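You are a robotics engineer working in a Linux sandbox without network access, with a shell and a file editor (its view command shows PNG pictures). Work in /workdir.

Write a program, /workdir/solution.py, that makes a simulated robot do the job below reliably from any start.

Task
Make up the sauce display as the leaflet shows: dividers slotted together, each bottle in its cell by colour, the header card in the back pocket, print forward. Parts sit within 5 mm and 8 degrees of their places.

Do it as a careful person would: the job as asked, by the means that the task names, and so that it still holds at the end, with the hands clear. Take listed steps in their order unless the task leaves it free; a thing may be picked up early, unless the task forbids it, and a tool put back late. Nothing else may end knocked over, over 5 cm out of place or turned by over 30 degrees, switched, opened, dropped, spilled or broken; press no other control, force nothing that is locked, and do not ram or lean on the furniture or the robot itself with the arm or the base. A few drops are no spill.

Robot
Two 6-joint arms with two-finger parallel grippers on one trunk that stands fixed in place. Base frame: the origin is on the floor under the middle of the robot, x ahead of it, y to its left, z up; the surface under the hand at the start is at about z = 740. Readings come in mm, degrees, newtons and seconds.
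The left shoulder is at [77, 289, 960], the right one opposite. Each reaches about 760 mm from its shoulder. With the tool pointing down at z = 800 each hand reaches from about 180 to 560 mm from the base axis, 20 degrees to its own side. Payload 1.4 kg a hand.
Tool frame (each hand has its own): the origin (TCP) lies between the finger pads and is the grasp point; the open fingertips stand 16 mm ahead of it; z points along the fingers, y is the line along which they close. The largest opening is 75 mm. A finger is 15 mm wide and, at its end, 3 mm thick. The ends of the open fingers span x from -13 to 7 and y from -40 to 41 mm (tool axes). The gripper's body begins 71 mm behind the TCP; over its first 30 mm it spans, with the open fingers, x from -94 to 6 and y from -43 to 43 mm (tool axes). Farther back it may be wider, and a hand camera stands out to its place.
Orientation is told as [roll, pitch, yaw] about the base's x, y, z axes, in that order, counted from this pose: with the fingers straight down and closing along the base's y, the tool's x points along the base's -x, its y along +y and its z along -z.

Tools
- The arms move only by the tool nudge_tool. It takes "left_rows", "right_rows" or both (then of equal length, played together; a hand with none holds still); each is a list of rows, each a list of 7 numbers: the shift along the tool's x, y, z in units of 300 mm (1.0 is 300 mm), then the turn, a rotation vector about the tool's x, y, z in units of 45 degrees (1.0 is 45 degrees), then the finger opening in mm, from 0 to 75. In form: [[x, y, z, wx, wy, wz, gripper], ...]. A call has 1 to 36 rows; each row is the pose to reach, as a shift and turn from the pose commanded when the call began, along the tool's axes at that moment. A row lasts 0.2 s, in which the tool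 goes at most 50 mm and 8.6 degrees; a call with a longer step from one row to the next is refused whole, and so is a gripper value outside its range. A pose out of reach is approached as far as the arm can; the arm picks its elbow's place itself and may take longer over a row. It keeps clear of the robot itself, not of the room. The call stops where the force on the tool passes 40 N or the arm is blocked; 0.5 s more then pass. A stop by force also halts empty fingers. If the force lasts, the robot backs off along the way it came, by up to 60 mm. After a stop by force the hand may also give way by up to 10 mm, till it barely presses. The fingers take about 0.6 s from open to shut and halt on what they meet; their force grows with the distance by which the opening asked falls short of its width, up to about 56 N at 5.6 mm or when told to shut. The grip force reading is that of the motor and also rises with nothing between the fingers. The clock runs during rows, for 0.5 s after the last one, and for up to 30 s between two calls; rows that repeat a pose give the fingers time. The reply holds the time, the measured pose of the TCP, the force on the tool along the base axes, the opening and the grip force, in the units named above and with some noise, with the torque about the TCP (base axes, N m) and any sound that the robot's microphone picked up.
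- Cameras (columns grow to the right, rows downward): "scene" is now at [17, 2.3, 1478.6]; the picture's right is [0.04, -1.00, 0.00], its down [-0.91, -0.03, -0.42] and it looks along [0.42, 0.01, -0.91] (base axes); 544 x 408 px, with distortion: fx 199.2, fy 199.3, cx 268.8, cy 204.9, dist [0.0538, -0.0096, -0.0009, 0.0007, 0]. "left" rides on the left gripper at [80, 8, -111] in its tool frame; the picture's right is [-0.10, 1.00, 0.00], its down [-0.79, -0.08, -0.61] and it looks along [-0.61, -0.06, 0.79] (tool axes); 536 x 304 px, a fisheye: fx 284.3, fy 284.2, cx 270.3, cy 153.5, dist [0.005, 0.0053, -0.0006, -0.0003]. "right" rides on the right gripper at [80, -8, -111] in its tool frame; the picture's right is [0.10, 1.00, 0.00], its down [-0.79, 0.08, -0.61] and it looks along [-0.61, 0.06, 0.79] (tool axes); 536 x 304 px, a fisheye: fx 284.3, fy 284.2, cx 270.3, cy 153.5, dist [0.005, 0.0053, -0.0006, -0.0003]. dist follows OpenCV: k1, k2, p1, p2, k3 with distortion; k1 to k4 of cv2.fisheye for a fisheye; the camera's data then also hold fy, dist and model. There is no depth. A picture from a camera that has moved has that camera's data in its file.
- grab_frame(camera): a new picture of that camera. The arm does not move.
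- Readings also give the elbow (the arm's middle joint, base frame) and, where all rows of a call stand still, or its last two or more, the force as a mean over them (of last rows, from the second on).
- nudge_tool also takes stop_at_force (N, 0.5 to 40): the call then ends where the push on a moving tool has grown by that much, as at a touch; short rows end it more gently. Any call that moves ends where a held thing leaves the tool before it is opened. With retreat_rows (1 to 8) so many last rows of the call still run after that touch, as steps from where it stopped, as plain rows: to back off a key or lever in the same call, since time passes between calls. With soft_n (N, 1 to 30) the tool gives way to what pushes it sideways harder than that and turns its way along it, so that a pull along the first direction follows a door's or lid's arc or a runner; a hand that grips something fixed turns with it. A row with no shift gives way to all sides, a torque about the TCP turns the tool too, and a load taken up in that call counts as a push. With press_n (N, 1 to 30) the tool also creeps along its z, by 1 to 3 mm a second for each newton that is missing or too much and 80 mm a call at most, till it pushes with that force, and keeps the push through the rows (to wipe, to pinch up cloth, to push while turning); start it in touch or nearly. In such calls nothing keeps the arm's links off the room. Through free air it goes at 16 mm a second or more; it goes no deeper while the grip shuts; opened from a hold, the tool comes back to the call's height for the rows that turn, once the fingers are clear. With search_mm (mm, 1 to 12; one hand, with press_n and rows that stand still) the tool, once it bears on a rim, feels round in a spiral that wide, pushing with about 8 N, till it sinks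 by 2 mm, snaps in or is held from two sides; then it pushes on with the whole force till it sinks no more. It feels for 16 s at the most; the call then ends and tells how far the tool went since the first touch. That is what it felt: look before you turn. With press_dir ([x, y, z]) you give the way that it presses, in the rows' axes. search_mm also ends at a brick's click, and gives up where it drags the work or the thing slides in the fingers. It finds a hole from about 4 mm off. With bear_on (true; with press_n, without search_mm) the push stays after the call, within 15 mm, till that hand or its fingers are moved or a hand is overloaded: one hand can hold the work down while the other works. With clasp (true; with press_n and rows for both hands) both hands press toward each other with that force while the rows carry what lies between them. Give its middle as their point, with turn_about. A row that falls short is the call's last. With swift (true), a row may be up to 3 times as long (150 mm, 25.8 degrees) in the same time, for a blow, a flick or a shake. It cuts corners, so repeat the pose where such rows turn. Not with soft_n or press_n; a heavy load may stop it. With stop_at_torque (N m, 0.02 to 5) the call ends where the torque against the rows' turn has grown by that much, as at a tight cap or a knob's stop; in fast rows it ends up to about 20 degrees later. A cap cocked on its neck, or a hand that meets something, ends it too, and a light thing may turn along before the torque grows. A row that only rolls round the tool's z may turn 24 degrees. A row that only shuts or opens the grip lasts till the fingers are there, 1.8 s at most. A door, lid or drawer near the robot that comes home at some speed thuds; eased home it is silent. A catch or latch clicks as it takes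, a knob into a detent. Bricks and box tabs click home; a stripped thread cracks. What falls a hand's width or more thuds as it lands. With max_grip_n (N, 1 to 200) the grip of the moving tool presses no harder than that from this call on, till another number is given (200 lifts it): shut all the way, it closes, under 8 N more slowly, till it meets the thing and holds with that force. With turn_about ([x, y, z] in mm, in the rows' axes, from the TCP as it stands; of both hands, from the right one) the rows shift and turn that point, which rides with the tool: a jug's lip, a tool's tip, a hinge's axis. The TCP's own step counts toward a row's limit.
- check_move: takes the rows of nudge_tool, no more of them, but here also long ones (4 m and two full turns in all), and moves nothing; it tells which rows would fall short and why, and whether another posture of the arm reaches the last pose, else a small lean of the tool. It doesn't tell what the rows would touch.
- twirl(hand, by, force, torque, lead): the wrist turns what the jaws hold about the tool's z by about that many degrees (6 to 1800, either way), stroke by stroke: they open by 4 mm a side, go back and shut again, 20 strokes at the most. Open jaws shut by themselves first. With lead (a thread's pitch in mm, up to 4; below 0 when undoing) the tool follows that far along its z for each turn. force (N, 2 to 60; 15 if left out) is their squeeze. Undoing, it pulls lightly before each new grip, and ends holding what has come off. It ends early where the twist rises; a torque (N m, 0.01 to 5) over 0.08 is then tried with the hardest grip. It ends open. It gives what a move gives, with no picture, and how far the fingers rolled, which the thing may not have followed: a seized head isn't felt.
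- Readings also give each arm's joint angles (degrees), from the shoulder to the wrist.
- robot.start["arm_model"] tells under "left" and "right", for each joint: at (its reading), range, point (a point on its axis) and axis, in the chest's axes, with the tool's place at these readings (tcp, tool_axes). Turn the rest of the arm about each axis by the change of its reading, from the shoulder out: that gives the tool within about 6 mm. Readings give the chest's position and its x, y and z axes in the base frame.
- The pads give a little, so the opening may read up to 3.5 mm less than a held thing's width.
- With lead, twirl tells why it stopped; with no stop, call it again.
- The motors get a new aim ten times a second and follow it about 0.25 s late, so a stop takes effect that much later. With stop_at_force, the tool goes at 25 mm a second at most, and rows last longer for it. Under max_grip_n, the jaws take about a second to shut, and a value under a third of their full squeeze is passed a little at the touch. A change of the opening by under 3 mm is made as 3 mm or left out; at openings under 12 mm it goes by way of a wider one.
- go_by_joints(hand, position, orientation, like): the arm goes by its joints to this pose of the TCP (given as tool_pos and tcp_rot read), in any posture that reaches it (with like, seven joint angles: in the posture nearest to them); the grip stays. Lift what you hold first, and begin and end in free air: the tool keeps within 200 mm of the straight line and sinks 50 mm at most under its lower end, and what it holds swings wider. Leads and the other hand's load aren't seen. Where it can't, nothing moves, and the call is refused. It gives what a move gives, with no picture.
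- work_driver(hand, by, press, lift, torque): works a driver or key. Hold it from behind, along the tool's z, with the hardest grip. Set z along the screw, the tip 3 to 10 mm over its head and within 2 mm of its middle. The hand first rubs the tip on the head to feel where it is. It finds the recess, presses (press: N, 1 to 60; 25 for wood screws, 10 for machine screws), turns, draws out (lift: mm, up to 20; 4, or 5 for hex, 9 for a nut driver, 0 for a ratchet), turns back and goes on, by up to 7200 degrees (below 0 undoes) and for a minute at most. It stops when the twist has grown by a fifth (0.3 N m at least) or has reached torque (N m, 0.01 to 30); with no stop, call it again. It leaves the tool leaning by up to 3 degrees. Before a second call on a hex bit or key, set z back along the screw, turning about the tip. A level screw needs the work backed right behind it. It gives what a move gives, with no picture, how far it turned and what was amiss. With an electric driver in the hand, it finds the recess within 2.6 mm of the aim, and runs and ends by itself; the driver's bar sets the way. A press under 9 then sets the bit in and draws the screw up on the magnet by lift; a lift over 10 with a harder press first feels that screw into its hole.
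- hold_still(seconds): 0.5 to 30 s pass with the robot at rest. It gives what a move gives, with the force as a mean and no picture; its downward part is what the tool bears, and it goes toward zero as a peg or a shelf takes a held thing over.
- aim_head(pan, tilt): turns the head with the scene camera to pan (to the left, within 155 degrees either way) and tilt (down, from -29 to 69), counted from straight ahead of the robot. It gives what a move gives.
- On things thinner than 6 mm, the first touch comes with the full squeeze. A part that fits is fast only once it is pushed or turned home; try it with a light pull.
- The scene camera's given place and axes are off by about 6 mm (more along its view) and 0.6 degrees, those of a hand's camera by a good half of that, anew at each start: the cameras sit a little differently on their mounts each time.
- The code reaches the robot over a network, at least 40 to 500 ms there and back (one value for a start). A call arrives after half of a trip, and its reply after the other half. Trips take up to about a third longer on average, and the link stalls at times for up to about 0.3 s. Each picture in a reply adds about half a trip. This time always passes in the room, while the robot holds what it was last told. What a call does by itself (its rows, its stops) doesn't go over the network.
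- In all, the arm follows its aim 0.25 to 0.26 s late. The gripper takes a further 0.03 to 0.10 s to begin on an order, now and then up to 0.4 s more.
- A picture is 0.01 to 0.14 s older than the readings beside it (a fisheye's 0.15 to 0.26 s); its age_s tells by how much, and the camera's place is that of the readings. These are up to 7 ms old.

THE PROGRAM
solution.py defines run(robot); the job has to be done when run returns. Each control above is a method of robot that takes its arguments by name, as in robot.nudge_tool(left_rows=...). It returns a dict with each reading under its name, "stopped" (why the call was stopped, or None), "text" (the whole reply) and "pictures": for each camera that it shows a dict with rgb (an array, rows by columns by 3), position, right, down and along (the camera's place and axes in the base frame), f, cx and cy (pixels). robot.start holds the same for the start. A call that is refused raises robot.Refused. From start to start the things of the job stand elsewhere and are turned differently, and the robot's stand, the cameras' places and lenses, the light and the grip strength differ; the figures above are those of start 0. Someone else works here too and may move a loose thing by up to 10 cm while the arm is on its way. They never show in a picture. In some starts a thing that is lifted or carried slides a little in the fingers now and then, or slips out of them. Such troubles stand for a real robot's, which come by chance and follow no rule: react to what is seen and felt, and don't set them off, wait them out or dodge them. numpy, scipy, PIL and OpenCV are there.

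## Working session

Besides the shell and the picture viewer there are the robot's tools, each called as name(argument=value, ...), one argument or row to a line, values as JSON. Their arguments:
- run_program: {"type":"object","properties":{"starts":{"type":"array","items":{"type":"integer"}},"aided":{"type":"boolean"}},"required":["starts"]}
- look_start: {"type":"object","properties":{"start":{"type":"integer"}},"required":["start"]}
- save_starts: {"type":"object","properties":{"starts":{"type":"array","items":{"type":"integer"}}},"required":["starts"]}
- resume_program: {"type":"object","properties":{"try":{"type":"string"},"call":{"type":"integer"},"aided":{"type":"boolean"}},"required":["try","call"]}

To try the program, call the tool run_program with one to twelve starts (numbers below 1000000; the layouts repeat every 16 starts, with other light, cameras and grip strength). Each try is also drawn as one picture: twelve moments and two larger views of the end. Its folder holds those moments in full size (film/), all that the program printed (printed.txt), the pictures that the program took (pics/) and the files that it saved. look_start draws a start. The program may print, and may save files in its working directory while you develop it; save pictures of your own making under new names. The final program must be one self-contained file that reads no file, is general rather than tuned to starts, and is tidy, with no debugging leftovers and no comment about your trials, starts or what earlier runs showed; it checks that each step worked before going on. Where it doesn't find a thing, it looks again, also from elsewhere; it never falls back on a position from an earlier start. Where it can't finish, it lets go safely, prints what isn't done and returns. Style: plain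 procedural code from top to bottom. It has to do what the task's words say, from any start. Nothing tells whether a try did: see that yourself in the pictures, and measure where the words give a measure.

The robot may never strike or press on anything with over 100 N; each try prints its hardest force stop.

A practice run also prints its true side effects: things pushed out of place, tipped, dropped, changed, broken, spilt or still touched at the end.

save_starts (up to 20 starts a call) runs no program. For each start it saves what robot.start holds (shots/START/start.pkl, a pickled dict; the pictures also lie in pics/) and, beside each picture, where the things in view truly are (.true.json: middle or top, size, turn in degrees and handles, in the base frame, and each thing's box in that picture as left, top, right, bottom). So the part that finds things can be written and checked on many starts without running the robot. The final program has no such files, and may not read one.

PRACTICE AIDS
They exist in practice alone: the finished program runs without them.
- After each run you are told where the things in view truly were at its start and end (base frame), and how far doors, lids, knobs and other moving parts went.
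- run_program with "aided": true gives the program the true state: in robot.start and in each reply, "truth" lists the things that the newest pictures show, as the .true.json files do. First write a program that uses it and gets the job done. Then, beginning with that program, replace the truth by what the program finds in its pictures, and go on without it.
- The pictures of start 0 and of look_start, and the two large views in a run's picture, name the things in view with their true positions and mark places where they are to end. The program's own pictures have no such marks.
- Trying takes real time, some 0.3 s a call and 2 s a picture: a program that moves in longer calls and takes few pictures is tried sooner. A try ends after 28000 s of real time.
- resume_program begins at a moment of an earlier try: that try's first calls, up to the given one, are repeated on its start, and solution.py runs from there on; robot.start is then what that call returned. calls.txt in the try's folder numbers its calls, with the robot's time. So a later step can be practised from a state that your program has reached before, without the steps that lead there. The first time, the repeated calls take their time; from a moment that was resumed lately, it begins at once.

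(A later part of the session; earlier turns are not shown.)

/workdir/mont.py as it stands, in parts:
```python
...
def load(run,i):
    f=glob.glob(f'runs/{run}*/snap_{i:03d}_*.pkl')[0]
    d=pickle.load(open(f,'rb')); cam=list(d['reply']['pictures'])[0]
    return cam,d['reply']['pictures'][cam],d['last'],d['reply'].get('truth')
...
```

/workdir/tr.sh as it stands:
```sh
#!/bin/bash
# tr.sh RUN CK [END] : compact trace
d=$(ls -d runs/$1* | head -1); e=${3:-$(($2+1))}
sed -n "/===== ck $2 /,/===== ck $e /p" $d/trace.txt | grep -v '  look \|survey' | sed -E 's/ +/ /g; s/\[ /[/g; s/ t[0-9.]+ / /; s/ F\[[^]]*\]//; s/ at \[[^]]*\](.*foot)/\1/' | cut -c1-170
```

View /workdir/tmp/a.png

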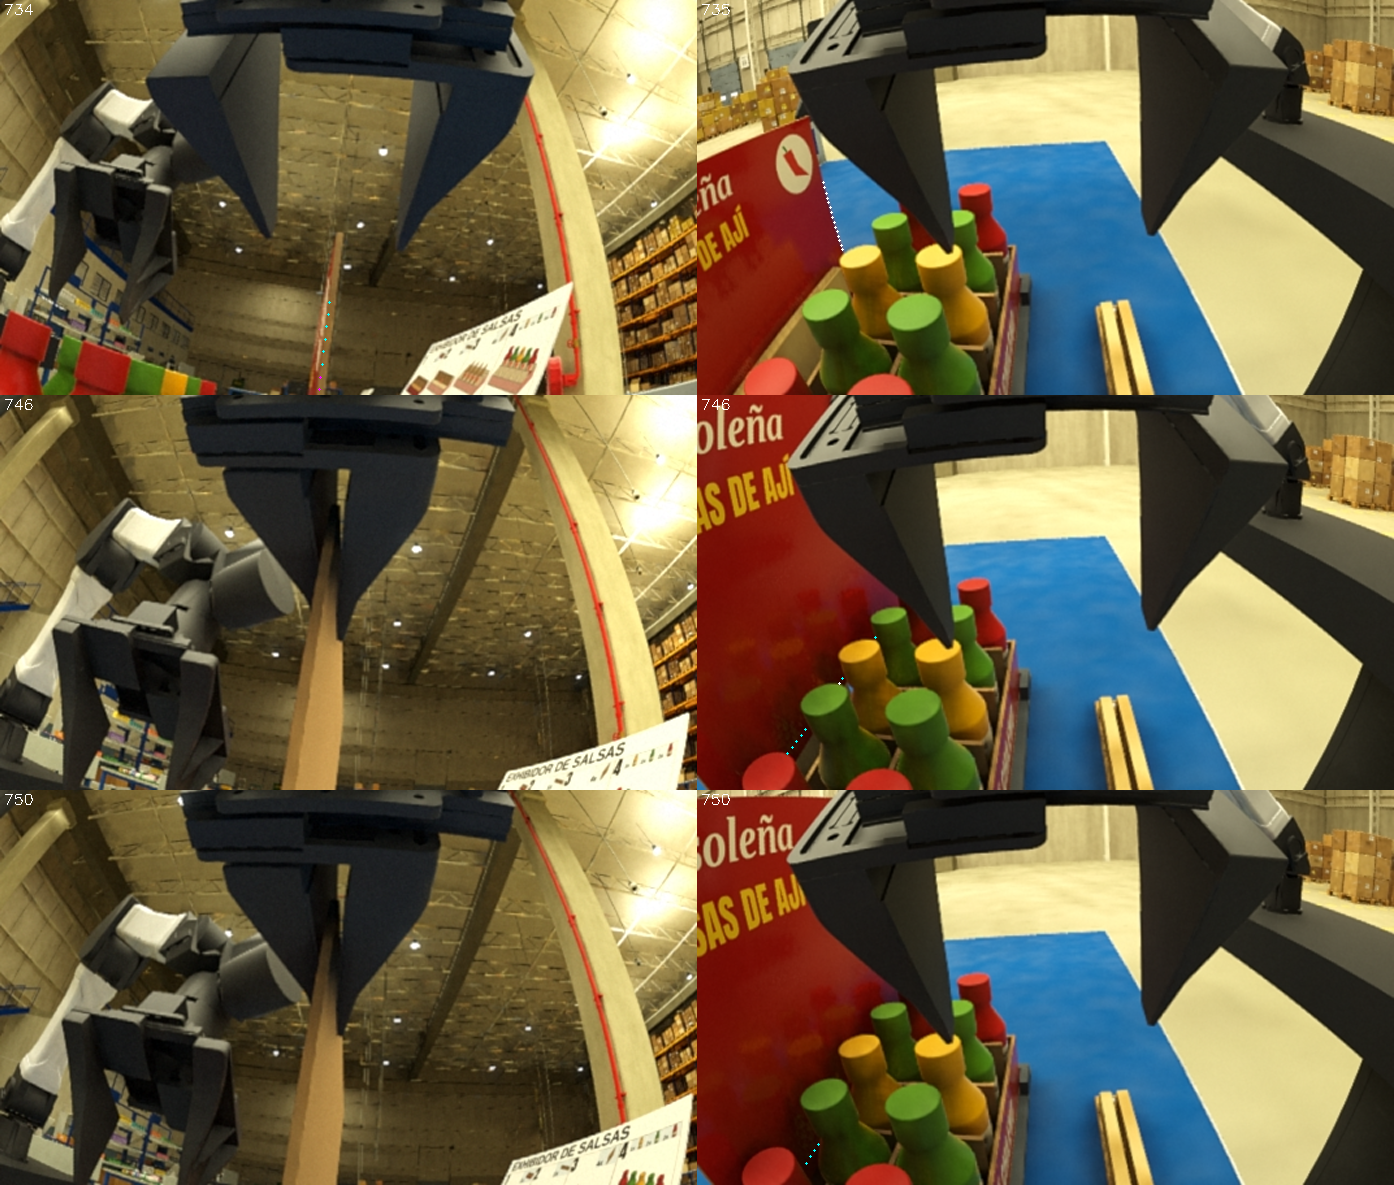

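View /workdir/runs/012_start18/film.png

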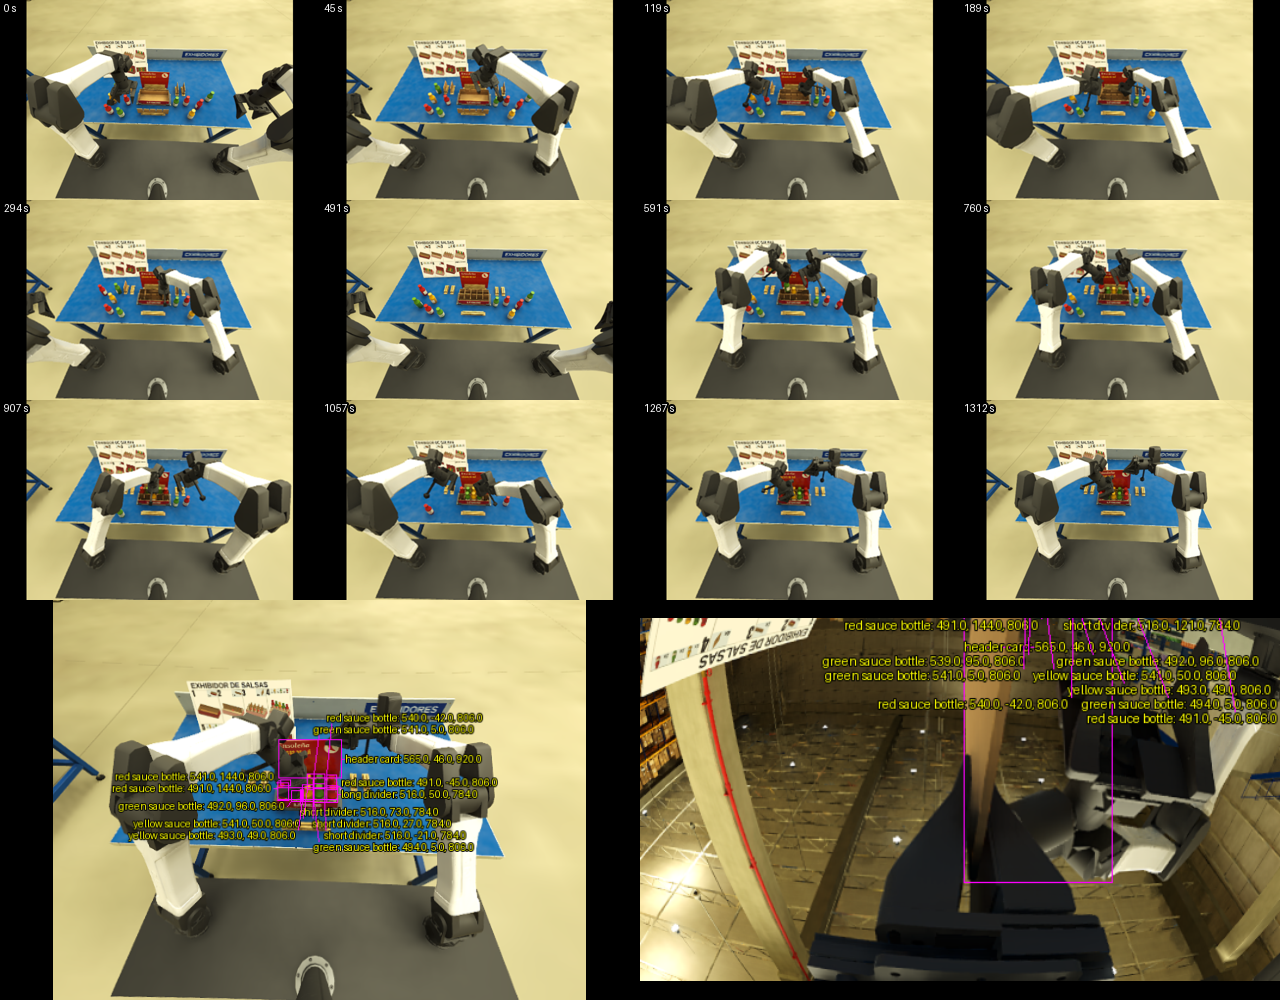

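```bash
cd /workdir; grep -n "=====\|TROUBLE\|^\[[0-9]*\] plan" runs/012_start17/trace.txt | cut -c1-220; cat runs/012_start17/printed.txt
```

```text
33:[30] ===== ck 1 long divider real 53s
37:[33] plan long divider left cost 1.10 hold [  0.  -94.8  59. ] tilt 15 angle 180 skew 0 part [-130.    0.    6.] seat [0.  0.  9.5]
81:[63] ===== ck 2 short divider real 103s
82:[63] plan red right cost 0.11 hold [  0.   0. 105.] tilt 25 angle 0 skew 0 part [   2.3 -202.7   -0. ] seat [ -40. -420.    0.]
129:[96] plan short divider right cost 2.06 hold [  0. -30.  59.] tilt 34 angle 180 skew 0 part [  95. -250.    6.] seat [  0.  -71.2   9.5]
323:[225] ===== ck 3 short divider real 471s
328:[229] plan short divider left cost 1.43 hold [  0. -30.  59.] tilt 28 angle 180 skew 0 part [ 95. 195.   6.] seat [ 0.  71.1  9.5]
385:[268] ===== ck 4 short divider real 548s
390:[272] plan green right cost 0.14 hold [  0.   0. 105.] tilt 25 angle 30 skew 0 part [ -74.1 -178.6   -0. ] seat [-160. -420.    0.]
443:[310] plan short divider right cost 1.11 hold [  0. -30.  59.] tilt 34 angle 180 skew 0 part [  95. -195.    6.] seat [  0.  -23.7   9.5]
495:[347] ===== ck 5 short divider real 675s
499:[351] plan short divider left cost 2.26 hold [  0. -30.  59.] tilt 16 angle 180 skew 0 part [ 95. 250.   6.] seat [ 0.  23.7  9.5]
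552:[389] ===== ck 6 yellow real 746s
557:[393] plan yellow left cost 0.41 hold [  0.   0. 105.] tilt 39 angle 0 skew 0 part [114.1 317.3   0. ] seat [24.   0.7  9.5]
609:[430] ===== ck 7 green real 816s
613:[433] plan green left cost 0.88 hold [  0.   0. 105.] tilt 32 angle 75 skew 0 part [-160.6  292.5   -0. ] seat [23.8 47.4  9.5]
660:[461] TROUBLE the left arm stopped: stopped in row 5 (left hand): the held thing left the tool; the commanded pose is now the measured one clock: 729.0
675:[468] ===== ck 8 green real 889s
679:[477] plan green left cost 0.70 hold [  0.   0. 105.] tilt 32 angle 0 skew 0 part [-152.4  216.7   -0. ] seat [23.8 47.4  9.5]
730:[513] ===== ck 9 green real 962s
734:[522] plan green right cost 0.78 hold [  0.   0. 105.] tilt 53 angle -30 skew 0 part [  85.7 -331.7    0. ] seat [ 24.1 -46.7   9.5]
751:[534] TROUBLE the right arm stopped: stopped in row 5 (right hand): the held thing left the tool; the commanded pose is now the measured one clock: 859.7
765:[541] ===== ck 10 green real 1010s
769:[550] plan green right cost 0.79 hold [  0.   0. 105.] tilt 53 angle -45 skew 0 part [  81.4 -332.8    0. ] seat [ 24.1 -46.7   9.5]
880:[630] TROUBLE the part does not go in 
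884:[635] TROUBLE still holding 
green: the left arm stopped: stopped in row 5 (left hand): the held thing left the tool; the commanded pose is now the measured one
green: the right arm stopped: stopped in row 5 (right hand): the held thing left the tool; the commanded pose is now the measured one
green: the part does not go in
, line 1235, in g
    r = f(*a, **k)
  File "solution.py", line 1175, in recover
    raise Trouble("still holding")
<run_path>.Trouble: still holding
```

```bash
cd /workdir; ./tr.sh 012_start17 7 | tail -32;  ./tr.sh 012_start17 9 | tail -16; grep TRUTH runs/012_start17/trace.txt | cut -c1-1200
```

```text
[450] L n3 lag [0.4 4.2 -8.9 1.5 0.4 0.3] gap 23.1 foot [26.3 43. 97. ]
[451] L n4 lag [1.9 0.4 3.8 -0.1 -0.8 0. ] gap 23.1 foot [23. 42.5 102.8]
[452] L n3 lag [0.8 1.1 2. 0. -0.5 -0. ] gap 23.1 foot [22.1 46.2 99.6]
[452] -- lower
[454] part green by left NO n116 sh0.27 step [1.1 -0.5 -0.7 -0.6 -0.6 -0. ] foot [21.3 44.3 99.7] up [0.5 0.1] est-true [-0.2 -9.7 21.7] tilt 7 yaw 21.0
[454] part green by right NO n102 sh0.20 step [-0.3 0.9 0.5 0.7 0.2 -0. ] foot [21.3 44.3 99.7] up [0.5 0.1] est-true [-0.2 -9.7 21.7] tilt 7 yaw 21.0
[454] part green by left n102 sh0.48 step [-2. 9.2 -17.3 2. 0.3 -0. ] foot [19. 55.6 82.6] up [0.8 -2. ] est-true [-2.3 -0.3 4.5] tilt 7 yaw 21.0
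[454] part green by right NO n108 sh0.24 step [0. -0. -0. -0. -0. -0.] foot [19. 55.6 82.6] up [0.8 -2. ] est-true [-2.3 -0.3 4.5] tilt 7 yaw 21.0
[455] L n3 lag [2.1 -0. 2.7 -0.3 -0.8 0.3] gap 23.1 foot [22.2 49.3 80.1]
[457] part green by left NO n101 sh0.40 step [0.8 0. 0.3 0.2 -0.3 -0. ] foot [21.9 49.1 80. ] up [0.3 -0.4] est-true [-1.8 -2.3 4. ] tilt 8 yaw 21.0
[457] part green by right NO n104 sh0.39 step [0.3 -0. 0.1 -0.2 -0.2 -0. ] foot [21.9 49.1 80. ] up [0.3 -0.4] est-true [-1.8 -2.3 4. ] tilt 8 yaw 21.0
[457] part green by left n97 sh0.42 step [0.3 1. -2. 3.6 0.6 -0.1] foot [21.6 53.7 78.2] up [0.9 -4. ] est-true [-1.5 -1.2 2.1] tilt 8 yaw 21.0
[457] part green by right n117 sh0.72 step [0.4 -1.4 -1.1 -0.1 -0.1 -0. ] foot [22. 52. 77.] up [0.8 -3.8] est-true [-1.2 -2.7 0.9] tilt 8 yaw 21.0
[458] L n3 lag [1.4 3.5 -1.6 0.3 -0.4 0.2] gap 23.0 foot [25.4 43.2 75.6]
[459] L n3 lag [1. 5.8 -6.8 1.1 0.1 0.2] gap 23.0 foot [25.4 43.4 75.1]
[460] L n3 lag [0.8 8.1 -12.1 1.8 0.9 0.3] gap 23.0 foot [25.8 43.9 74.6]
[461] TROUBLE the left arm stopped: stopped in row 5 (left hand): the held thing left the tool; the commanded pose is now the measured one clock: 729.0
left_tool_pos: [543.1, 136.6, 969.4]
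left_tcp_rot: [5.9, -34.6, -79.3]
left_wrist_force: [1.0, -0.1, -0.1]
left_wrist_torque: [0.05, 0.01, 0.08]
left_finger_gap: 0.0
left_gripper_force: 0.1
left_joint angles: [13.5, 40.7, 0.0, 54.1, 63.5, 61.8, -58.4]
left_elbow: [246.9, 254.8, 1160.0]

[464] TRUTH [('long di', [0.0, 0.0, 44.0], 0, -89.0), ('short d', [0.0, 23.0, 44.0], 0, -11.0), ('short d', [-1.0, 71.0, 44.0], 0, 17.0), ('short d', [1.0, -24.0, 44.0], 
[465] L n2 at [25.4 42.8 226. ] lag [0.3 0.4 -0.3 0. -0. 0.1] gap 30.0 
[466] L n5 at [26.6 42.4 262.8] lag [-0.7 0.2 -1.9 0.1 0.4 0. ] gap 30.0 
[467] R n2 at [1. -157.9 218. ] lag [-0.5 1.8 -2.3 -0.2 0.1 0.1] gap 74.7 
[468] R n6 at [1. -159.2 255.7] lag [-0.1 1.7 -2.9 -0.2 0.3 0.1] gap 74.7 
[468] ===== ck 8 green real 889s
[533] -- set_in
[534] TROUBLE the right arm stopped: stopped in row 5 (right hand): the held thing left the tool; the commanded pose is now the measured one clock: 859.7
left_tool_pos: [535.7, 208.9, 937.8]
left_tcp_rot: [5.0, -32.2, -33.0]
left_wrist_force: [1.9, 0.3, -0.6]
left_wrist_torque: [0.01, 0.02, -0.02]
left_finger_gap: 75.0
left_gripper_force: 0.1
left_joint angles: [10.1, 27.5, 0.0, 83.0, 37.6, 82.7, -19.4]
left_elbow: [200.0, 275.1, 1194.0]
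[537] TRUTH [('long di', [0.0, 0.0, 44.0], 0, -89.0), ('short d', [0.0, 23.0, 44.0], 0, -11.0), ('short d', [-1.0, 71.0, 44.0], 0, 17.0), ('short d', [1.0, -24.0, 44.0], 
[538] L n2 at [18. 113.4 191.3] lag [2.2 -1.6 -2.6 -0.2 0.1 -0.2] gap 75.0 
[539] L n6 at [15.2 114.2 223.9] lag [3. -1.1 2.3 -0.3 -0.3 -0.1] gap 75.0 
[540] R n2 at [87.6 -331.2 202.1] lag [0. 0.2 -0.1 0. 0. 0. ] gap 30.0 
[541] R n5 at [87.4 -330.9 231.9] lag [0.2 -0.2 5.2 0.1 -0.4 0. ] gap 30.0 
[541] ===== ck 10 green real 1010s
[464] TRUTH [('long di', [0.0, 0.0, 44.0], 0, -89.0), ('short d', [0.0, 23.0, 44.0], 0, -11.0), ('short d', [-1.0, 71.0, 44.0], 0, 17.0), ('short d', [1.0, -24.0, 44.0], 0, -16.0), ('short d', [1.0, -71.0, 44.0], 1, 0.0), ('header ', [127.0, 0.0, 99.0], 2, -90.0), ('red sau', [-41.0, 248.0, 56.0], 0, -64.0), ('red sau', [-9.0, 163.0, 56.0], 0, 13.0), ('green s', [-151.0, 217.0, 56.0], 0, 65.0), ('green s', [81.0, 35.0, 20.0], 90, 180.0), ('yellow ', [-116.0, -296.0, 56.0], 0, 3.0), ('yellow ', [23.0, -8.0, 66.0], 0, 118.0), ('green s', [-160.0, -421.0, 56.0], 0, 55.0), ('green s', [88.0, -333.0, 56.0], 0, -145.0), ('red sau', [-166.0, -185.0, 56.0], 0, -168.0), ('red sau', [-39.0, -421.0, 56.0], 0, -73.0)]
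[537] TRUTH [('long di', [0.0, 0.0, 44.0], 0, -89.0), ('short d', [0.0, 23.0, 44.0], 0, -11.0), ('short d', [-1.0, 71.0, 44.0], 0, 17.0), ('short d', [1.0, -24.0, 44.0], 0, -16.0), ('short d', [1.0, -71.0, 44.0], 1, 0.0), ('header ', [127.0, 0.0, 99.0], 2, -90.0), ('red sau', [-41.0, 248.0, 56.0], 0, -64.0), ('red sau', [-9.0, 163.0, 56.0], 0, 13.0), ('green s', [24.0, 46.0, 66.0], 0, -10.0), ('green s', [84.0, 35.0, 20.0], 90, -4.0), ('yellow ', [-116.0, -296.0, 56.0], 0, 3.0), ('yellow ', [23.0, -8.0, 66.0], 0, 118.0), ('green s', [-160.0, -421.0, 56.0], 0, 55.0), ('green s', [83.0, -334.0, 56.0], 0, -148.0), ('red sau', [-166.0, -185.0, 56.0], 0, -168.0), ('red sau', [-39.0, -421.0, 56.0], 0, -73.0)]
[633] TRUTH [('long di', [2.0, 1.0, 44.0], 0, -90.0), ('short d', [2.0, 25.0, 44.0], 0, -11.0), ('short d', [2.0, 72.0, 44.0], 0, 12.0), ('short d', [2.0, -23.0, 44.0], 0, -11.0), ('short d', [1.0, -70.0, 44.0], 2, -2.0), ('header ', [127.0, 0.0, 99.0], 2, -90.0), ('red sau', [-41.0, 248.0, 56.0], 0, -64.0), ('red sau', [-9.0, 163.0, 56.0], 0, 13.0), ('green s', [25.0, 46.0, 66.0], 0, -10.0), ('green s', [84.0, 35.0, 20.0], 90, -4.0), ('yellow ', [-116.0, -296.0, 56.0], 0, 3.0), ('yellow ', [24.0, -4.0, 66.0], 0, 119.0), ('green s', [-160.0, -421.0, 56.0], 0, 55.0), ('green s', [20.0, -50.0, 150.0], 2, -27.0), ('red sau', [-166.0, -185.0, 56.0], 0, -168.0), ('red sau', [-39.0, -421.0, 56.0], 0, -73.0)]
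```

```bash
cd /workdir; ./tr.sh 012_start17 2 | sed -n '36,110p'
```

```text
[93] R n2 at [-39.1 -419.6 104.2] lag [1.8 0.2 -1.5 0. -0.6 0. ] gap 40.1 
[94] R n6 at [-40. -419.8 145.1] lag [0.9 0.2 4. -0.1 -0.4 0.1] gap 40.1 
[94] -- check_seated
[95] part red by left NO n0 sh0.00 step [0. 0. 0. 0. 0. 0.] foot [-40. -419.9 0.1] up [0.1 -0. ] est-true [-0.9 1.1 0.1] tilt 0 yaw -73.0
[96] part red by right n122 sh0.92 step [0.6 0. 0.3 -0.1 0.2 0. ] foot [-39.5 -420. 0.2] up [0.3 0.1] est-true [-0.2 1.1 0.2] tilt 0 yaw -73.0
[96] plan short divider right cost 2.06 hold [0. -30. 59.] tilt 34 angle 180 skew 0 part [95. -250. 6.] seat [0. -71.2 9.5]
[96] -- take
[97] R n4 at [-39.8 -421. 170.3] lag [-0.1 0.7 4.6 0. -0.5 0.1] gap 30.2 
[98] R n9 at [28.4 -251.9 114.7] lag [2.9 2.2 0.1 -0.1 -0.3 -0.2] gap 30.2 
[99] part short divider by right n77 sh0.83 step [-0.8 -0. 0. -0.4 0. -0.1] foot [94.3 -250.2 6. ] up [0. 0.3] est-true [-0.7 -0. 0. ] tilt 0 yaw 0.0
[100] R n4 at [48.1 -248.2 93.6] lag [-0.1 0.9 -0.3 -0.2 0.1 -0. ] gap 30.2 
[101] part short divider by right n77 sh0.83 step [-0.2 -0. -0. -0.1 0. -0. ] foot [94. -250.3 6. ] up [0. 0.4] est-true [-1. -0.1 -0. ] tilt 0 yaw 0.0
[102] R n3 at [56. -247.9 78.7] lag [0.1 -1. -2.5 -0.3 0.1 0.2] gap 30.2 
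[103] R n3 at [59.4 -249.8 69.5] lag [1.3 -1.1 -2. 0.1 -0.2 -0.1] gap 30.2 
[104] R n3 at [64.5 -250.2 66.8] lag [0.8 -0.7 -3.9 0. 0.1 -0.1] gap 30.2 
[105] R n2 at [65.7 -249.7 65.4] lag [-0.4 -1.2 -2.5 0. 0.3 -0.1] gap 2.4 
[106] R n6 lag [1.6 -0.4 4.9 0.2 -0.7 -0.1] gap 2.4 foot [91.6 -249.9 37.6]
[106] -- set_in
[107] R n7 lag [-2.5 -0.1 3.8 -0. 0.1 0. ] gap 2.4 foot [46.5 -265.1 153.9]
[108] R n12 lag [-2.3 1.1 1.8 -0.2 -0.3 -0. ] gap 2.4 foot [-133.3 -100.7 127.2]
[109] R n5 lag [-2.5 -0.1 -3.6 -0.5 -0. -0. ] gap 2.4 foot [-132.6 -99.5 63. ]
[111] part short divider by right n32 sh0.94 step [0. -0.2 -0. -0. 0.1 -0.2] foot [-133.2 -99.8 62.5] up [0.2 -0.3] est-true [-2.1 0. 1.5] tilt 0 yaw 0.0
[111] part short divider by left NO n0 sh0.00 step [0. 0. 0. 0. 0. 0.] foot [-133.2 -99.8 62.5] up [0.2 -0.3] est-true [-2.1 0. 1.5] tilt 0 yaw 0.0
[112] R n7 lag [-1.1 -0.4 -0.6 -0.3 0.3 0.1] gap 2.4 foot [-36.9 -102.5 132.9]
[113] R n4 lag [0.3 0.6 -2.6 -0.3 0.3 0.1] gap 2.4 foot [0.3 -71.5 104.6]
[113] -- lower
[115] part short divider by right NO n11 sh0.73 step [0. -0.1 0. -0. -0. 0. ] foot [-0.7 -70.7 104.7] up [-0.4 -0.3] est-true [-1.9 -0.9 -0.3] tilt 1 yaw 13.0
[115] part short divider by left NO n0 sh0.00 step [0. 0. 0. 0. 0. 0.] foot [-0.7 -70.7 104.7] up [-0.4 -0.3] est-true [-1.9 -0.9 -0.3] tilt 1 yaw 13.0
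[115] part short divider by right NO n11 sh0.73 step [0.4 0.1 0. -0. -0. -0. ] foot [-0.7 -70.7 104.7] up [-0.4 -0.3] est-true [-1.9 -0.9 -0.3] tilt 1 yaw 13.0
[115] part short divider by left NO n0 sh0.00 step [0. 0. 0. 0. 0. 0.] foot [-0.7 -70.7 104.7] up [-0.4 -0.3] est-true [-1.9 -0.9 -0.3] tilt 1 yaw 13.0
[116] R n3 lag [0.4 -0.3 -2.2 -0.3 0.2 -0.1] gap 2.4 foot [-0.2 -70.4 98.6]
[117] R n3 lag [-0.9 -1. -4. -0.3 0.1 -0.1] gap 2.4 foot [1.3 -70.4 94.9]
[118] R n3 lag [0. -0.8 -1. -0.2 -0.1 -0.2] gap 2.4 foot [-1.1 -71.6 86.3]
[120] part short divider by right NO n4 sh0.00 step [0. -0. -0. -0. 0. -0.] foot [-1.1 -71.9 85.9] up [0.2 0.2] est-true [-2.9 -0.8 -0.1] tilt 0 yaw 13.0
[120] part short divider by left NO n0 sh0.00 step [0. 0. 0. 0. 0. 0.] foot [-1.1 -71.9 85.9] up [0.2 0.2] est-true [-2.9 -0.8 -0.1] tilt 0 yaw 13.0
[120] part short divider by right NO n4 sh0.00 step [-0. -0. -0. -0. 0. 0.] foot [-1.1 -71.9 85.9] up [0.2 0.2] est-true [-2.9 -0.8 -0.1] tilt 0 yaw 13.0
[120] part short divider by left NO n0 sh0.00 step [0. 0. 0. 0. 0. 0.] foot [-1.1 -71.9 85.9] up [0.2 0.2] est-true [-2.9 -0.8 -0.1] tilt 0 yaw 13.0
[121] R n3 lag [0.2 -0.2 -2.9 -0.1 -0.1 -0.2] gap 2.4 foot [-0.2 -71.8 85.7]
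[122] R n3 lag [-1.1 -0.6 -4.5 -0.3 0. -0.1] gap 2.4 foot [1.5 -70.6 82. ]
[123] R n3 lag [-0.6 -0.5 -2.8 -0.2 0.2 -0.1] gap 2.4 foot [-0.3 -71.4 78.4]
[124] R n3 lag [-0.3 -0.4 -4.6 -0.3 0.3 -0.2] gap 2.4 foot [-0.2 -71.2 74.8]
[125] R n3 lag [-0.7 -0.6 -5.6 -0.5 0.4 -0.2] gap 2.4 foot [0.5 -70.9 70.3]
[126] R n3 lag [-0.9 -1.2 -4.9 -0.5 0.3 -0.3] gap 2.4 foot [0.1 -70.5 64.1]
[127] R n3 lag [-0.6 -2.1 -4.2 -0.5 0.2 -0.2] gap 2.4 foot [-0.3 -70.3 57.9]
[128] R n3 lag [-2.2 -2.7 -8.2 -0.8 0.7 -0. ] gap 2.4 foot [2.1 -70.4 56.7]
[129] R n7 lag [0.3 0. 4.8 0.3 -0.4 -0.1] gap 2.4 foot [1.5 -70.3 101.5]
[130] R n5 lag [-0.6 0.1 2.8 0.2 -0.3 -0. ] gap 2.4 foot [-36.6 -102.6 128.9]
[131] R n7 lag [-1.2 0.9 1.1 0.2 -0.3 0. ] gap 2.4 foot [-134. -101.2 58.3]
[133] part short divider by right n32 sh0.91 step [0.1 -0. 0.1 0. -0. -0. ] foot [-133.6 -101.8 58. ] up [0.3 0.3] est-true [-2.5 -0.6 0. ] tilt 0 yaw 0.0
[133] part short divider by left NO n0 sh0.00 step [0. 0. 0. 0. 0. 0.] foot [-133.6 -101.8 58. ] up [0.3 0.3] est-true [-2.5 -0.6 0. ] tilt 0 yaw 0.0
[134] R n7 lag [-0.2 -0.1 -1.1 -0.2 0.3 0.2] gap 2.4 foot [-38.2 -102.4 133.3]
[135] R n4 lag [-0.1 -1. -2.2 -0.4 0.5 0.3] gap 2.4 foot [0.5 -69.4 104.3]
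[135] -- lower
[137] part short divider by right NO n12 sh0.67 step [0. -0. 0. 0. -0. 0.] foot [-0.7 -68.6 104.4] up [-0.5 -0.4] est-true [-3. -0.8 -0.7] tilt 1 yaw 13.0
[137] part short divider by left NO n0 sh0.00 step [0. 0. 0. 0. 0. 0.] foot [-0.7 -68.6 104.4] up [-0.5 -0.4] est-true [-3. -0.8 -0.7] tilt 1 yaw 13.0
[137] part short divider by right NO n11 sh0.73 step [0.6 0.1 -0. -0. 0. 0. ] foot [-0.7 -68.6 104.4] up [-0.5 -0.4] est-true [-3. -0.8 -0.7] tilt 1 yaw 13.0
[137] part short divider by left NO n0 sh0.00 step [0. 0. 0. 0. 0. 0.] foot [-0.7 -68.6 104.4] up [-0.5 -0.4] est-true [-3. -0.8 -0.7] tilt 1 yaw 13.0
[138] R n3 lag [-0.1 -1.6 -3.4 -0.2 0.4 0.3] gap 2.4 foot [0. -70.8 100. ]
[139] R n3 lag [0.2 -1. -3.5 0. 0.2 0.4] gap 2.4 foot [-0.4 -72.2 94.5]
[140] R n3 lag [-0.1 -0.5 -3.5 0.1 0.2 0.2] gap 2.4 foot [0.4 -71.6 89. ]
[142] part short divider by right NO n8 sh0.25 step [-0. 0.1 0. 0. 0. -0. ] foot [0. -71.3 88.8] up [-0. 0.1] est-true [-3. -1.2 -0.2] tilt 1 yaw 13.0
[142] part short divider by left NO n0 sh0.00 step [0. 0. 0. 0. 0. 0.] foot [0. -71.3 88.8] up [-0. 0.1] est-true [-3. -1.2 -0.2] tilt 1 yaw 13.0
[142] part short divider by right NO n8 sh0.50 step [-1.7 -0.5 -1.7 -0.4 1.6 -0.1] foot [0. -71.3 88.8] up [-0. 0.1] est-true [-3. -1.2 -0.2] tilt 1 yaw 13.0
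[142] part short divider by left NO n0 sh0.00 step [0. 0. 0. 0. 0. 0.] foot [0. -71.3 88.8] up [-0. 0.1] est-true [-3. -1.2 -0.2] tilt 1 yaw 13.0
[143] R n3 lag [0.9 -0.1 -0.9 0. 0.2 -0.2] gap 2.4 foot [-0.9 -71.5 80.7]
[144] R n3 lag [-0. -0.3 -4.5 -0.3 0.3 -0.2] gap 2.4 foot [1. -70.6 78.9]
[145] R n3 lag [-0.2 -0.9 -4. -0.5 0.4 -0.2] gap 2.4 foot [0.3 -70.5 73. ]
[146] R n3 lag [-1.3 -1.5 -4.8 -0.6 0.3 -0.2] gap 2.4 foot [1.1 -70.5 68.3]
[147] R n3 lag [-1.2 -2.4 -5.4 -0.8 0.4 -0.2] gap 2.4 foot [0.1 -70.1 63.4]
[148] R n3 lag [-0.7 -3.1 -5.9 -0.9 0.4 -0.2] gap 2.4 foot [-0.5 -70.6 58.5]
[149] R n3 lag [-1.6 -3.4 -9.6 -1.1 0.7 0.1] gap 2.4 foot [1.2 -70.8 56.8]
[150] R n7 lag [1.1 0.6 5.3 0.1 -0.5 -0.2] gap 2.4 foot [-0.2 -71.3 101. ]
[151] R n5 lag [-0.6 -0.2 2.6 0.1 -0.2 0.1] gap 2.4 foot [-38.2 -103.4 128.6]
[152] R n7 lag [-0.8 0.2 0.4 0.1 -0.4 -0.2] gap 2.4 foot [-134.3 -100.5 58.9]
[154] part short divider by right n32 sh0.91 step [0.1 -0. 0.1 0. -0.1 -0. ] foot [-133.9 -101.2 58.4] up [0.3 0.2] est-true [-2.7 -0.1 0.4] tilt 0 yaw 0.0
```

```bash
cd /workdir; ./tr.sh 012_start17 2 | sed -n '110,200p' | grep -v " NO " | tail -32; ./tr.sh 012_start17 6 | tail -34;  ./tr.sh 012_start17 7 | head -28
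```

```text
[192] R n3 lag [-2.7 -2.4 -9.5 -0.9 0.5 -0.4] gap 2.4 foot [2. -70.2 56.4]
[193] R n7 lag [-0.7 0.1 1.8 -0.1 -0.2 0.1] gap 2.4 foot [2.5 -70. 104.6]
[194] R n5 lag [-0.2 -1.1 2.5 0.2 -0.2 -0.1] gap 2.4 foot [-36.2 -100.9 132.2]
[195] R n7 lag [-1.6 0.5 1.7 0.1 -0.3 -0.4] gap 2.4 foot [-133.6 -100.5 57.6]
[197] part short divider by right n32 sh0.94 step [0.1 0. 0.1 0. -0.1 0. ] foot [-133.2 -100.8 57.7] up [0.3 0.2] est-true [-3.1 -0.7 -0.3] tilt 1 yaw 0.0
[198] R n7 lag [0.2 0. -0.9 -0.4 0.3 0.3] gap 2.4 foot [-38.7 -102.4 132.9]
[199] R n4 lag [-1. 0.8 -2.2 -0.4 0.3 0.2] gap 2.4 foot [1. -71.3 104. ]
[199] -- lower
[202] R n3 lag [-0.8 0.2 -2.7 -0.3 0.1 0.2] gap 2.4 foot [-0.3 -70.7 99.2]
[203] R n3 lag [-1. -0.6 -4.6 -0.3 0.1 0.1] gap 2.4 foot [0.2 -70.4 95.5]
[204] R n3 lag [-1.2 -1.6 -5. -0.2 0.1 0. ] gap 2.4 foot [0.2 -70.2 90.3]
[207] R n3 lag [-0.2 -0.4 -1.6 -0.2 0. 0. ] gap 2.4 foot [-0.9 -72.5 81.2]
[208] R n3 lag [0.3 0.5 -3.6 -0.2 0. 0.1] gap 2.4 foot [-0.5 -72.2 81.2]
[209] R n3 lag [-0.2 0. -3.2 -0.1 -0. 0.1] gap 2.4 foot [0.6 -70.7 75.2]
[210] R n3 lag [-1.6 -0.8 -4.5 -0.2 0.1 0.1] gap 2.4 foot [1.5 -70.3 71.2]
[211] R n3 lag [-2. -0.6 -4.1 -0.3 0.2 0.2] gap 2.4 foot [0.6 -71.4 65.3]
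[212] R n3 lag [-1.8 -0.4 -5.1 -0.5 0.4 0.2] gap 2.4 foot [-0. -71.2 60.9]
[213] R n3 lag [-0.6 -0.4 -3.9 -0.4 0.2 -0. ] gap 2.4 foot [-1.4 -71.2 54.1]
[214] R n3 lag [-0.7 -0.8 -3.5 -0.4 -0. -0.3] gap 2.4 foot [-1.6 -70.7 48. ]
[215] R n4 lag [-0.6 -0.6 -2.3 -0.5 -0.1 -0.4] gap 2.4 foot [-1.7 -70.8 41. ]
[216] R n4 lag [-0.4 -0.7 -7.4 -0.3 -0.1 -0.4] gap 2.4 foot [-1.8 -70.9 36.7]
[217] R n4 lag [-0.6 -0.1 -3.7 -0.2 -0.2 -0.3] gap 2.4 foot [-1.7 -71.6 23.6]
[218] R n4 lag [-0.4 -1.1 -5.9 -0.3 -0.2 -0.4] gap 2.4 foot [-1.9 -70.5 16.4]
[219] R n3 lag [-1.3 -0.1 -4.9 -0.2 -0.2 -0.1] gap 2.4 foot [-1. -71.7 9.5]
[219] -- let_go
[220] R n2 at [-28.3 -70.6 69.6] lag [-1.8 -1.1 -5.3 -0.4 -0. -0.2] gap 18.4 
[221] R n7 at [-29.1 -71.2 108.8] lag [0.8 0.9 5.8 0.4 -0.5 0. ] gap 18.4 
[221] -- let_go
[222] L n2 at [-0.8 96.9 66.7] lag [-1.8 1. -4.1 0.1 0.4 -0.2] gap 18.3 
[223] L n7 at [-0. 96.1 108.3] lag [-0.2 0.5 3.2 -0.1 -0.2 0. ] gap 18.3 
[223] -- check_seated
[225] part short divider by right n38 sh0.92 step [0.1 0.7 0.2 -0.2 0.1 0.2] foot [-1. -71.1 9.7] up [0.9 0.4] est-true [-1.5 -0.9 -0.3] tilt 0 yaw 0.0
[402] L n2 at [111.6 314.7 106.5] lag [0.9 -0.6 -2.2 -0. 0. -0.3] gap 24.1 
[403] L n5 lag [5.9 0.3 15.2 0.4 -2. -0.1] gap 24.1 foot [100.5 313.3 15.4]
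[403] -- set_in
[404] L n8 lag [3.8 -0.3 12.5 0.5 -1.9 -0.1] gap 24.1 foot [44.8 301.2 123.1]
[405] L n13 lag [3.8 -2.9 9.9 -0.8 -1.8 -0.1] gap 24.1 foot [16.5 5. 92.2]
[405] -- lower
[407] part yellow by left n79 sh0.81 step [0.5 0.5 1.1 0.5 -0.2 -0. ] foot [16.5 6.7 92.2] up [1.7 -1.4] est-true [-0.8 -0.7 1.1] tilt 2 yaw 123.0
[407] part yellow by right n91 sh0.74 step [-0.3 0.3 0.4 0. -0.1 -0. ] foot [16.2 6.9 92.5] up [1.7 -1.4] est-true [-1.1 -0.4 1.4] tilt 2 yaw 123.0
[408] L n3 lag [3.4 -3.8 7.3 -1. -1.7 -0.4] gap 24.1 foot [24.9 1.8 89.7]
[410] part yellow by left n78 sh0.95 step [-0.3 0.2 0. 0.3 -0.1 0. ] foot [24.8 2.6 89.7] up [-0.3 -0.6] est-true [-0.5 -0. -0.3] tilt 1 yaw 123.0
[410] part yellow by right n91 sh0.87 step [0.2 -0.1 0.1 -0.1 -0.2 -0. ] foot [25.1 2.4 89.8] up [-0.5 -0.5] est-true [-0.3 -0.1 -0.2] tilt 1 yaw 123.0
[411] L n3 lag [3.7 -3.5 6.1 -0.9 -1.1 -0.4] gap 24.1 foot [24.8 0. 85.4]
[412] L n3 lag [3.7 -2.5 4.3 -0.6 -0.9 -0.1] gap 24.1 foot [24.3 -1.1 81.7]
[413] L n3 lag [3.9 -1.9 5.9 -0.5 -1.2 0.1] gap 24.1 foot [23.2 -0.1 78.3]
[414] L n3 lag [3. -1.5 4.4 -0.5 -1.1 0. ] gap 24.1 foot [25.2 0.3 74.3]
[415] L n3 lag [3.3 -1.2 5. -0.6 -1. -0. ] gap 24.1 foot [23.9 0.6 68.2]
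[416] L n3 lag [3.1 -1.7 3.5 -0.5 -0.9 -0.1] gap 24.1 foot [24.4 0.9 64.2]
[417] L n3 lag [4.2 -2.5 5.5 -0.8 -1.4 -0.1] gap 24.1 foot [21.9 1.9 56.9]
[418] L n3 lag [3.5 -2.4 3.8 -0.7 -1.3 -0.2] gap 24.1 foot [24.9 0.3 53.1]
[419] L n3 lag [2.8 -2. 3.1 -0.7 -1.3 -0.2] gap 24.1 foot [25.7 -0.2 48.2]
[420] L n3 lag [3.1 -2.1 3.8 -0.7 -1.3 -0.2] gap 24.1 foot [25.5 -0. 42.1]
[421] L n4 lag [3.2 -1.8 3.3 -0.6 -1.2 -0.2] gap 24.1 foot [25.6 -0.4 33.5]
[422] L n4 lag [4.1 -1.6 3.2 -0.5 -1.2 -0.1] gap 24.1 foot [24.6 -0.8 24.7]
[423] L n4 lag [4.4 -2.5 3.9 -0.6 -1.3 -0.2] gap 24.1 foot [24.2 0.1 15.1]
[424] L n3 lag [3.8 -2.3 2.3 -0.5 -1.2 -0.2] gap 24.1 foot [25. -0.2 11.1]
[425] L n3 lag [1.9 -2.2 -3. -0.3 -0.7 -0.3] gap 24.1 foot [27.7 -0.7 10.7]
[426] L n3 lag [1.6 -1.9 -8.1 -0.3 -0.6 -0.3] gap 24.1 foot [28.2 -1.2 10.2]
[426] -- let_go
[427] L n2 at [30.4 -2.4 115.5] lag [-0.6 -0.6 -8.6 0.1 0.3 -0.2] gap 40.1 
[428] L n7 at [29.4 -1.9 154.3] lag [1. -1.1 5.8 -0.2 -0.5 -0. ] gap 40.1 
[428] -- check_seated
[429] part yellow by left n90 sh0.91 step [-2. -0.6 0.4 -0.4 -0.3 -0. ] foot [26.8 -2.3 10.2] up [-1.1 0.9] est-true [-0.2 0.6 0.2] tilt 0 yaw 122.0
[430] part yellow by right n74 sh0.82 step [0. -0. -0. 0.1 0.1 0. ] foot [26.8 -2.2 10.1] up [-1. 0.8] est-true [-0.2 0.6 0.1] tilt 0 yaw 122.0
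[430] ===== ck 7 green real 816s
[430] ===== ck 7 green real 816s
[431] L n28 at [-303.8 419.4 276.5] lag [-1.3 -0.9 1.1 -0. -0.1 -0.2] gap 40.1 
[432] R n27 at [-311.3 -631.2 279. ] lag [-1.9 1.1 1.9 0.1 0. -0.1] gap 74.7 
[433] plan green left cost 0.88 hold [0. 0. 105.] tilt 32 angle 75 skew 0 part [-160.6 292.5 -0. ] seat [23.8 47.4 9.5]
[433] -- watch
[434] R n29 at [1.3 -157.5 218.4] lag [-0.9 2. -3. -0.3 0.2 0.1] gap 74.7 
[434] -- take
[435] L n15 at [-170.4 261.2 155.4] lag [1.5 0.5 0.7 0.3 -0.5 0. ] gap 62.1 
[436] part green by left n113 sh0.83 step [0.8 0.8 0.1 0.1 0.2 0. ] foot [-160. 293.3 0. ] up [0.2 -0.1] est-true [-0.8 0.3 0. ] tilt 0 yaw 178.0
[437] L n4 at [-161.7 274.5 136.2] lag [-1.1 2.1 -1.7 0.3 0.4 -0. ] gap 62.1 
[438] part green by left n120 sh0.80 step [-0.2 -0.1 0. 0. 0.1 0. ] foot [-160.3 293.3 0. ] up [0.3 -0.1] est-true [-1. 0.2 0. ] tilt 0 yaw 178.0
[439] L n4 at [-163.5 287.1 116.5] lag [0.8 1.4 -1.2 -0. 0.3 0. ] gap 62.1 
[440] L n3 at [-160.6 290.8 110.4] lag [0.8 0.7 -1.5 -0.2 0.3 -0.1] gap 62.1 
[441] L n3 at [-159.6 293. 105.9] lag [0.6 1. -2.3 -0.3 0.4 -0.1] gap 62.1 
[442] L n2 at [-159.8 293. 104.3] lag [0.8 1. -0.6 -0.1 0.2 -0. ] gap 24.2 
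[443] L n5 lag [4.7 1.5 5. 0.3 -1.3 0.1] gap 23.2 foot [-167.6 291.5 25. ]
[443] -- set_in
[444] L n8 lag [0.4 1.4 0.4 0.2 -0.1 -0.1] gap 23.2 foot [-296. 270.7 93.7]
[445] L n32 lag [2.3 -3.9 3.5 -0.7 -0.8 -0.7] gap 23.2 foot [20.1 53.2 98.2]
[445] -- lower
[447] part green by left NO n111 sh0.21 step [0.7 -0.3 0.4 0. -0.3 -0. ] foot [20.5 54.6 98.5] up [0.7 -0.9] est-true [-2.7 -3.3 19.5] tilt 3 yaw 23.0
[447] part green by right NO n109 sh0.39 step [0.8 -0.4 1.6 -0.4 -0.4 -0. ] foot [20.5 54.6 98.5] up [0.7 -0.9] est-true [-2.7 -3.3 19.5] tilt 3 yaw 23.0
[447] part green by left NO n115 sh0.38 step [0.5 -0.6 -17.1 -4.7 -1.5 0. ] foot [20.5 54.6 98.5] up [0.7 -0.9] est-true [-2.7 -3.3 19.5] tilt 3 yaw 23.0
[447] part green by right n96 sh0.51 step [0.6 -1.2 3.1 -2.7 -0.9 0. ] foot [21.9 50.7 101.5] up [-0.1 1.8] est-true [-2.2 -4.6 22.4] tilt 3 yaw 23.0
[448] L n4 lag [2.6 -2.1 0. -0. -0.9 -0.5] gap 23.2 foot [23.5 44. 99.4]
[449] L n3 lag [1.1 1. -3.9 0.8 -0.6 -0.1] gap 23.1 foot [25.9 42.9 97.8]
[450] L n3 lag [0.4 4.2 -8.9 1.5 0.4 0.3] gap 23.1 foot [26.3 43. 97. ]
[451] L n4 lag [1.9 0.4 3.8 -0.1 -0.8 0. ] gap 23.1 foot [23. 42.5 102.8]
```

```bash
cd /workdir; sed -n '/===== ck 9 /,/===== ck 10 /p' runs/012_start17/trace.txt | grep -v "  look\|^left\|TRUTH" | sed -E 's/ +/ /g' | cut -c1-200 | sed -n '8,22p'; python3 - <<'E'
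import pickle,numpy as np
L,st=pickle.load(open('runs/012_start17/log.pkl','rb'))
for n,name,k,r in L:
    if n in (442,443,444,532,533,534,461):
        print(n,name,len(k.get('left_rows',k.get('right_rows',[]))), r['clock'], r['left_gripper_force'],r['right_gripper_force'],r['left_finger_gap'],r['right_finger_gap'], [ (t['centre'],t['tilt']) for t in r.get('truth',[]) if 'green' in t['name']] ); 
        if n in (534,461): print([l for l in r['text'].split('\n') if not l.startswith(('left_','right_'))])
print([k for k in r])
E
```

```text
[523] -- take
[524] R n24 at [ 44.4 -309.9 173.8] lag [-0.4 2.3 -2.7 -0.3 0.3 0.1] F[1. 1.2 0.4] gap 61.9 t845.0 
[525] R n4 at [ 45.5 -308.8 146.5] lag [-1.4 1.1 -5.4 -0.4 0.6 0. ] F[0.5 0.7 1. ] gap 61.9 t846.5 
[526] part green by right n73 sh0.86 step [ 2.5 0.1 -0.5 -0. 0. -0. ] foot [ 88.2 -331.5 -0.2] up [0. 0.] est-true [ 0.2 1.5 -0.2] tilt 0 yaw -145.0
[527] R n4 at [ 61.5 -315.6 123.1] lag [ 1.9 -1.2 -3.3 -0.2 -0. 0.2] F[-2. -1. 0.3] gap 61.9 t848.3 
[528] part green by right n47 sh0.66 step [-1.6 -0.1 -0.3 -0. 0. 0. ] foot [ 86.1 -331.4 -0.4] up [0. 0.] est-true [-1.9 1.6 -0.4] tilt 0 yaw -145.0
[529] R n4 at [ 75.5 -326.6 112.3] lag [ 2.9 -0.6 -2.6 -0.2 -0. 0.2] F[-2.3 0.3 0.7] gap 61.9 t850.1 
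[530] R n3 at [ 82.9 -329.8 108.5] lag [ 2. 0.3 -2.8 -0.1 0.1 0.5] F[-2. -0.8 0.1] gap 61.9 t851.4 
[531] R n3 at [ 86.6 -331. 104.4] lag [ 1.6 -0.2 -2.6 -0. 0.1 0.3] F[-2.6 -1.1 0.6] gap 61.9 t852.7 
[532] R n2 at [ 87.7 -331.6 104. ] lag [ 0.5 0.4 -2.2 -0.1 0. 0.1] F[ 3.7 2. -0.2] gap 24.1 t855.4 
[533] R n5 at [ 81.7 -332.3 121.9] lag [ 6.1 0.7 12.1 0.4 -2. -0.1] F[-0.2 -0.2 -2.1] gap 24.1 t857.1 foot [ 76.8 -332.4 17.6]
[533] -- set_in
[534] TROUBLE the right arm stopped: stopped in row 5 (right hand): the held thing left the tool; the commanded pose is now the measured one clock: 859.7
[538] L n2 at [ 18. 113.4 191.3] lag [ 2.2 -1.6 -2.6 -0.2 0.1 -0.2] F[ 0.6 -0.2 -0.3] gap 75.0 t861.6 
[539] L n6 at [ 15.2 114.2 223.9] lag [ 3. -1.1 2.3 -0.3 -0.3 -0.1] F[ 0. -0.5 -0.4] gap 75.0 t863.5 
442 nudge_tool 2 699.7 25.4 0.0 24.2 74.7 [([364.0, 317.0, 796.0], 0), ([355.0, 393.0, 796.0], 0), ([355.0, -321.0, 796.0], 0), ([603.0, -233.0, 796.0], 0)]
443 nudge_tool 5 701.9 27.3 0.0 23.2 74.7 [([364.0, 317.0, 796.0], 0), ([345.0, 390.0, 801.0], 5), ([355.0, -321.0, 796.0], 0), ([603.0, -233.0, 796.0], 0)]
444 nudge_tool 8 704.8 27.2 0.1 23.2 74.7 [([364.0, 317.0, 796.0], 0), ([217.0, 369.0, 869.0], 5), ([355.0, -321.0, 796.0], 0), ([603.0, -233.0, 796.0], 0)]
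461 nudge_tool 6 729.0 0.1 0.0 0.0 74.7 [([364.0, 317.0, 796.0], 0), ([591.0, 139.0, 824.0], 108), ([355.0, -321.0, 796.0], 0), ([603.0, -233.0, 796.0], 0)]
['clock: 729.0', "left joints allow a turn about the tool's z of: [60.0, -180.0]", 'chest position: [0.1, -0.0, 959.9]', 'chest axes: [[1.0, 0.0, 0.0], [0.0, 1.0, 0.0], [0.0, 0.0, 1.0]]', 'head pan, tilt: [8.5, 51.2]', 'stopped in row 5 (left hand): the held thing left the tool; the commanded pose is now the measured one']
532 nudge_tool 2 855.4 0.0 26.8 75.0 24.1 [([539.0, 146.0, 806.0], 0), ([599.0, 135.0, 760.0], 90), ([355.0, -321.0, 796.0], 0), ([603.0, -233.0, 796.0], 0)]
533 nudge_tool 5 857.1 0.0 27.2 75.0 24.1 [([539.0, 146.0, 806.0], 0), ([599.0, 135.0, 760.0], 90), ([355.0, -321.0, 796.0], 0), ([596.0, -234.0, 814.0], 2)]
534 nudge_tool 8 859.7 0.1 42.9 75.0 0.0 [([539.0, 146.0, 806.0], 0), ([599.0, 135.0, 760.0], 90), ([355.0, -321.0, 796.0], 0), ([598.0, -234.0, 796.0], 0)]
['clock: 859.7', "right joints allow a turn about the tool's z of: [90.0, -150.0]", 'chest position: [0.1, -0.0, 959.9]', 'chest axes: [[1.0, 0.0, 0.0], [0.0, 1.0, 0.0], [0.0, 0.0, 1.0]]', 'head pan, tilt: [-25.0, 50.1]', 'stopped in row 5 (right hand): the held thing left the tool; the commanded pose is now the measured one']
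['stopped', 'text', 'clock', 'left_tool_pos', 'left_tcp_rot', 'left_wrist_force', 'left_wrist_torque', 'left_finger_gap', 'left_gripper_force', 'left_joint angles', 'left_elbow', 'right_tool_pos', 'right_tcp_rot', 'right_wrist_force', 'right_wrist_torque', 'right_finger_gap', 'right_gripper_force', 'right_joint angles', 'right_elbow', "left joints allow a turn about the tool's z of", 'chest position', 'chest axes', 'head pan, tilt', 'truth', 'pictures']
```

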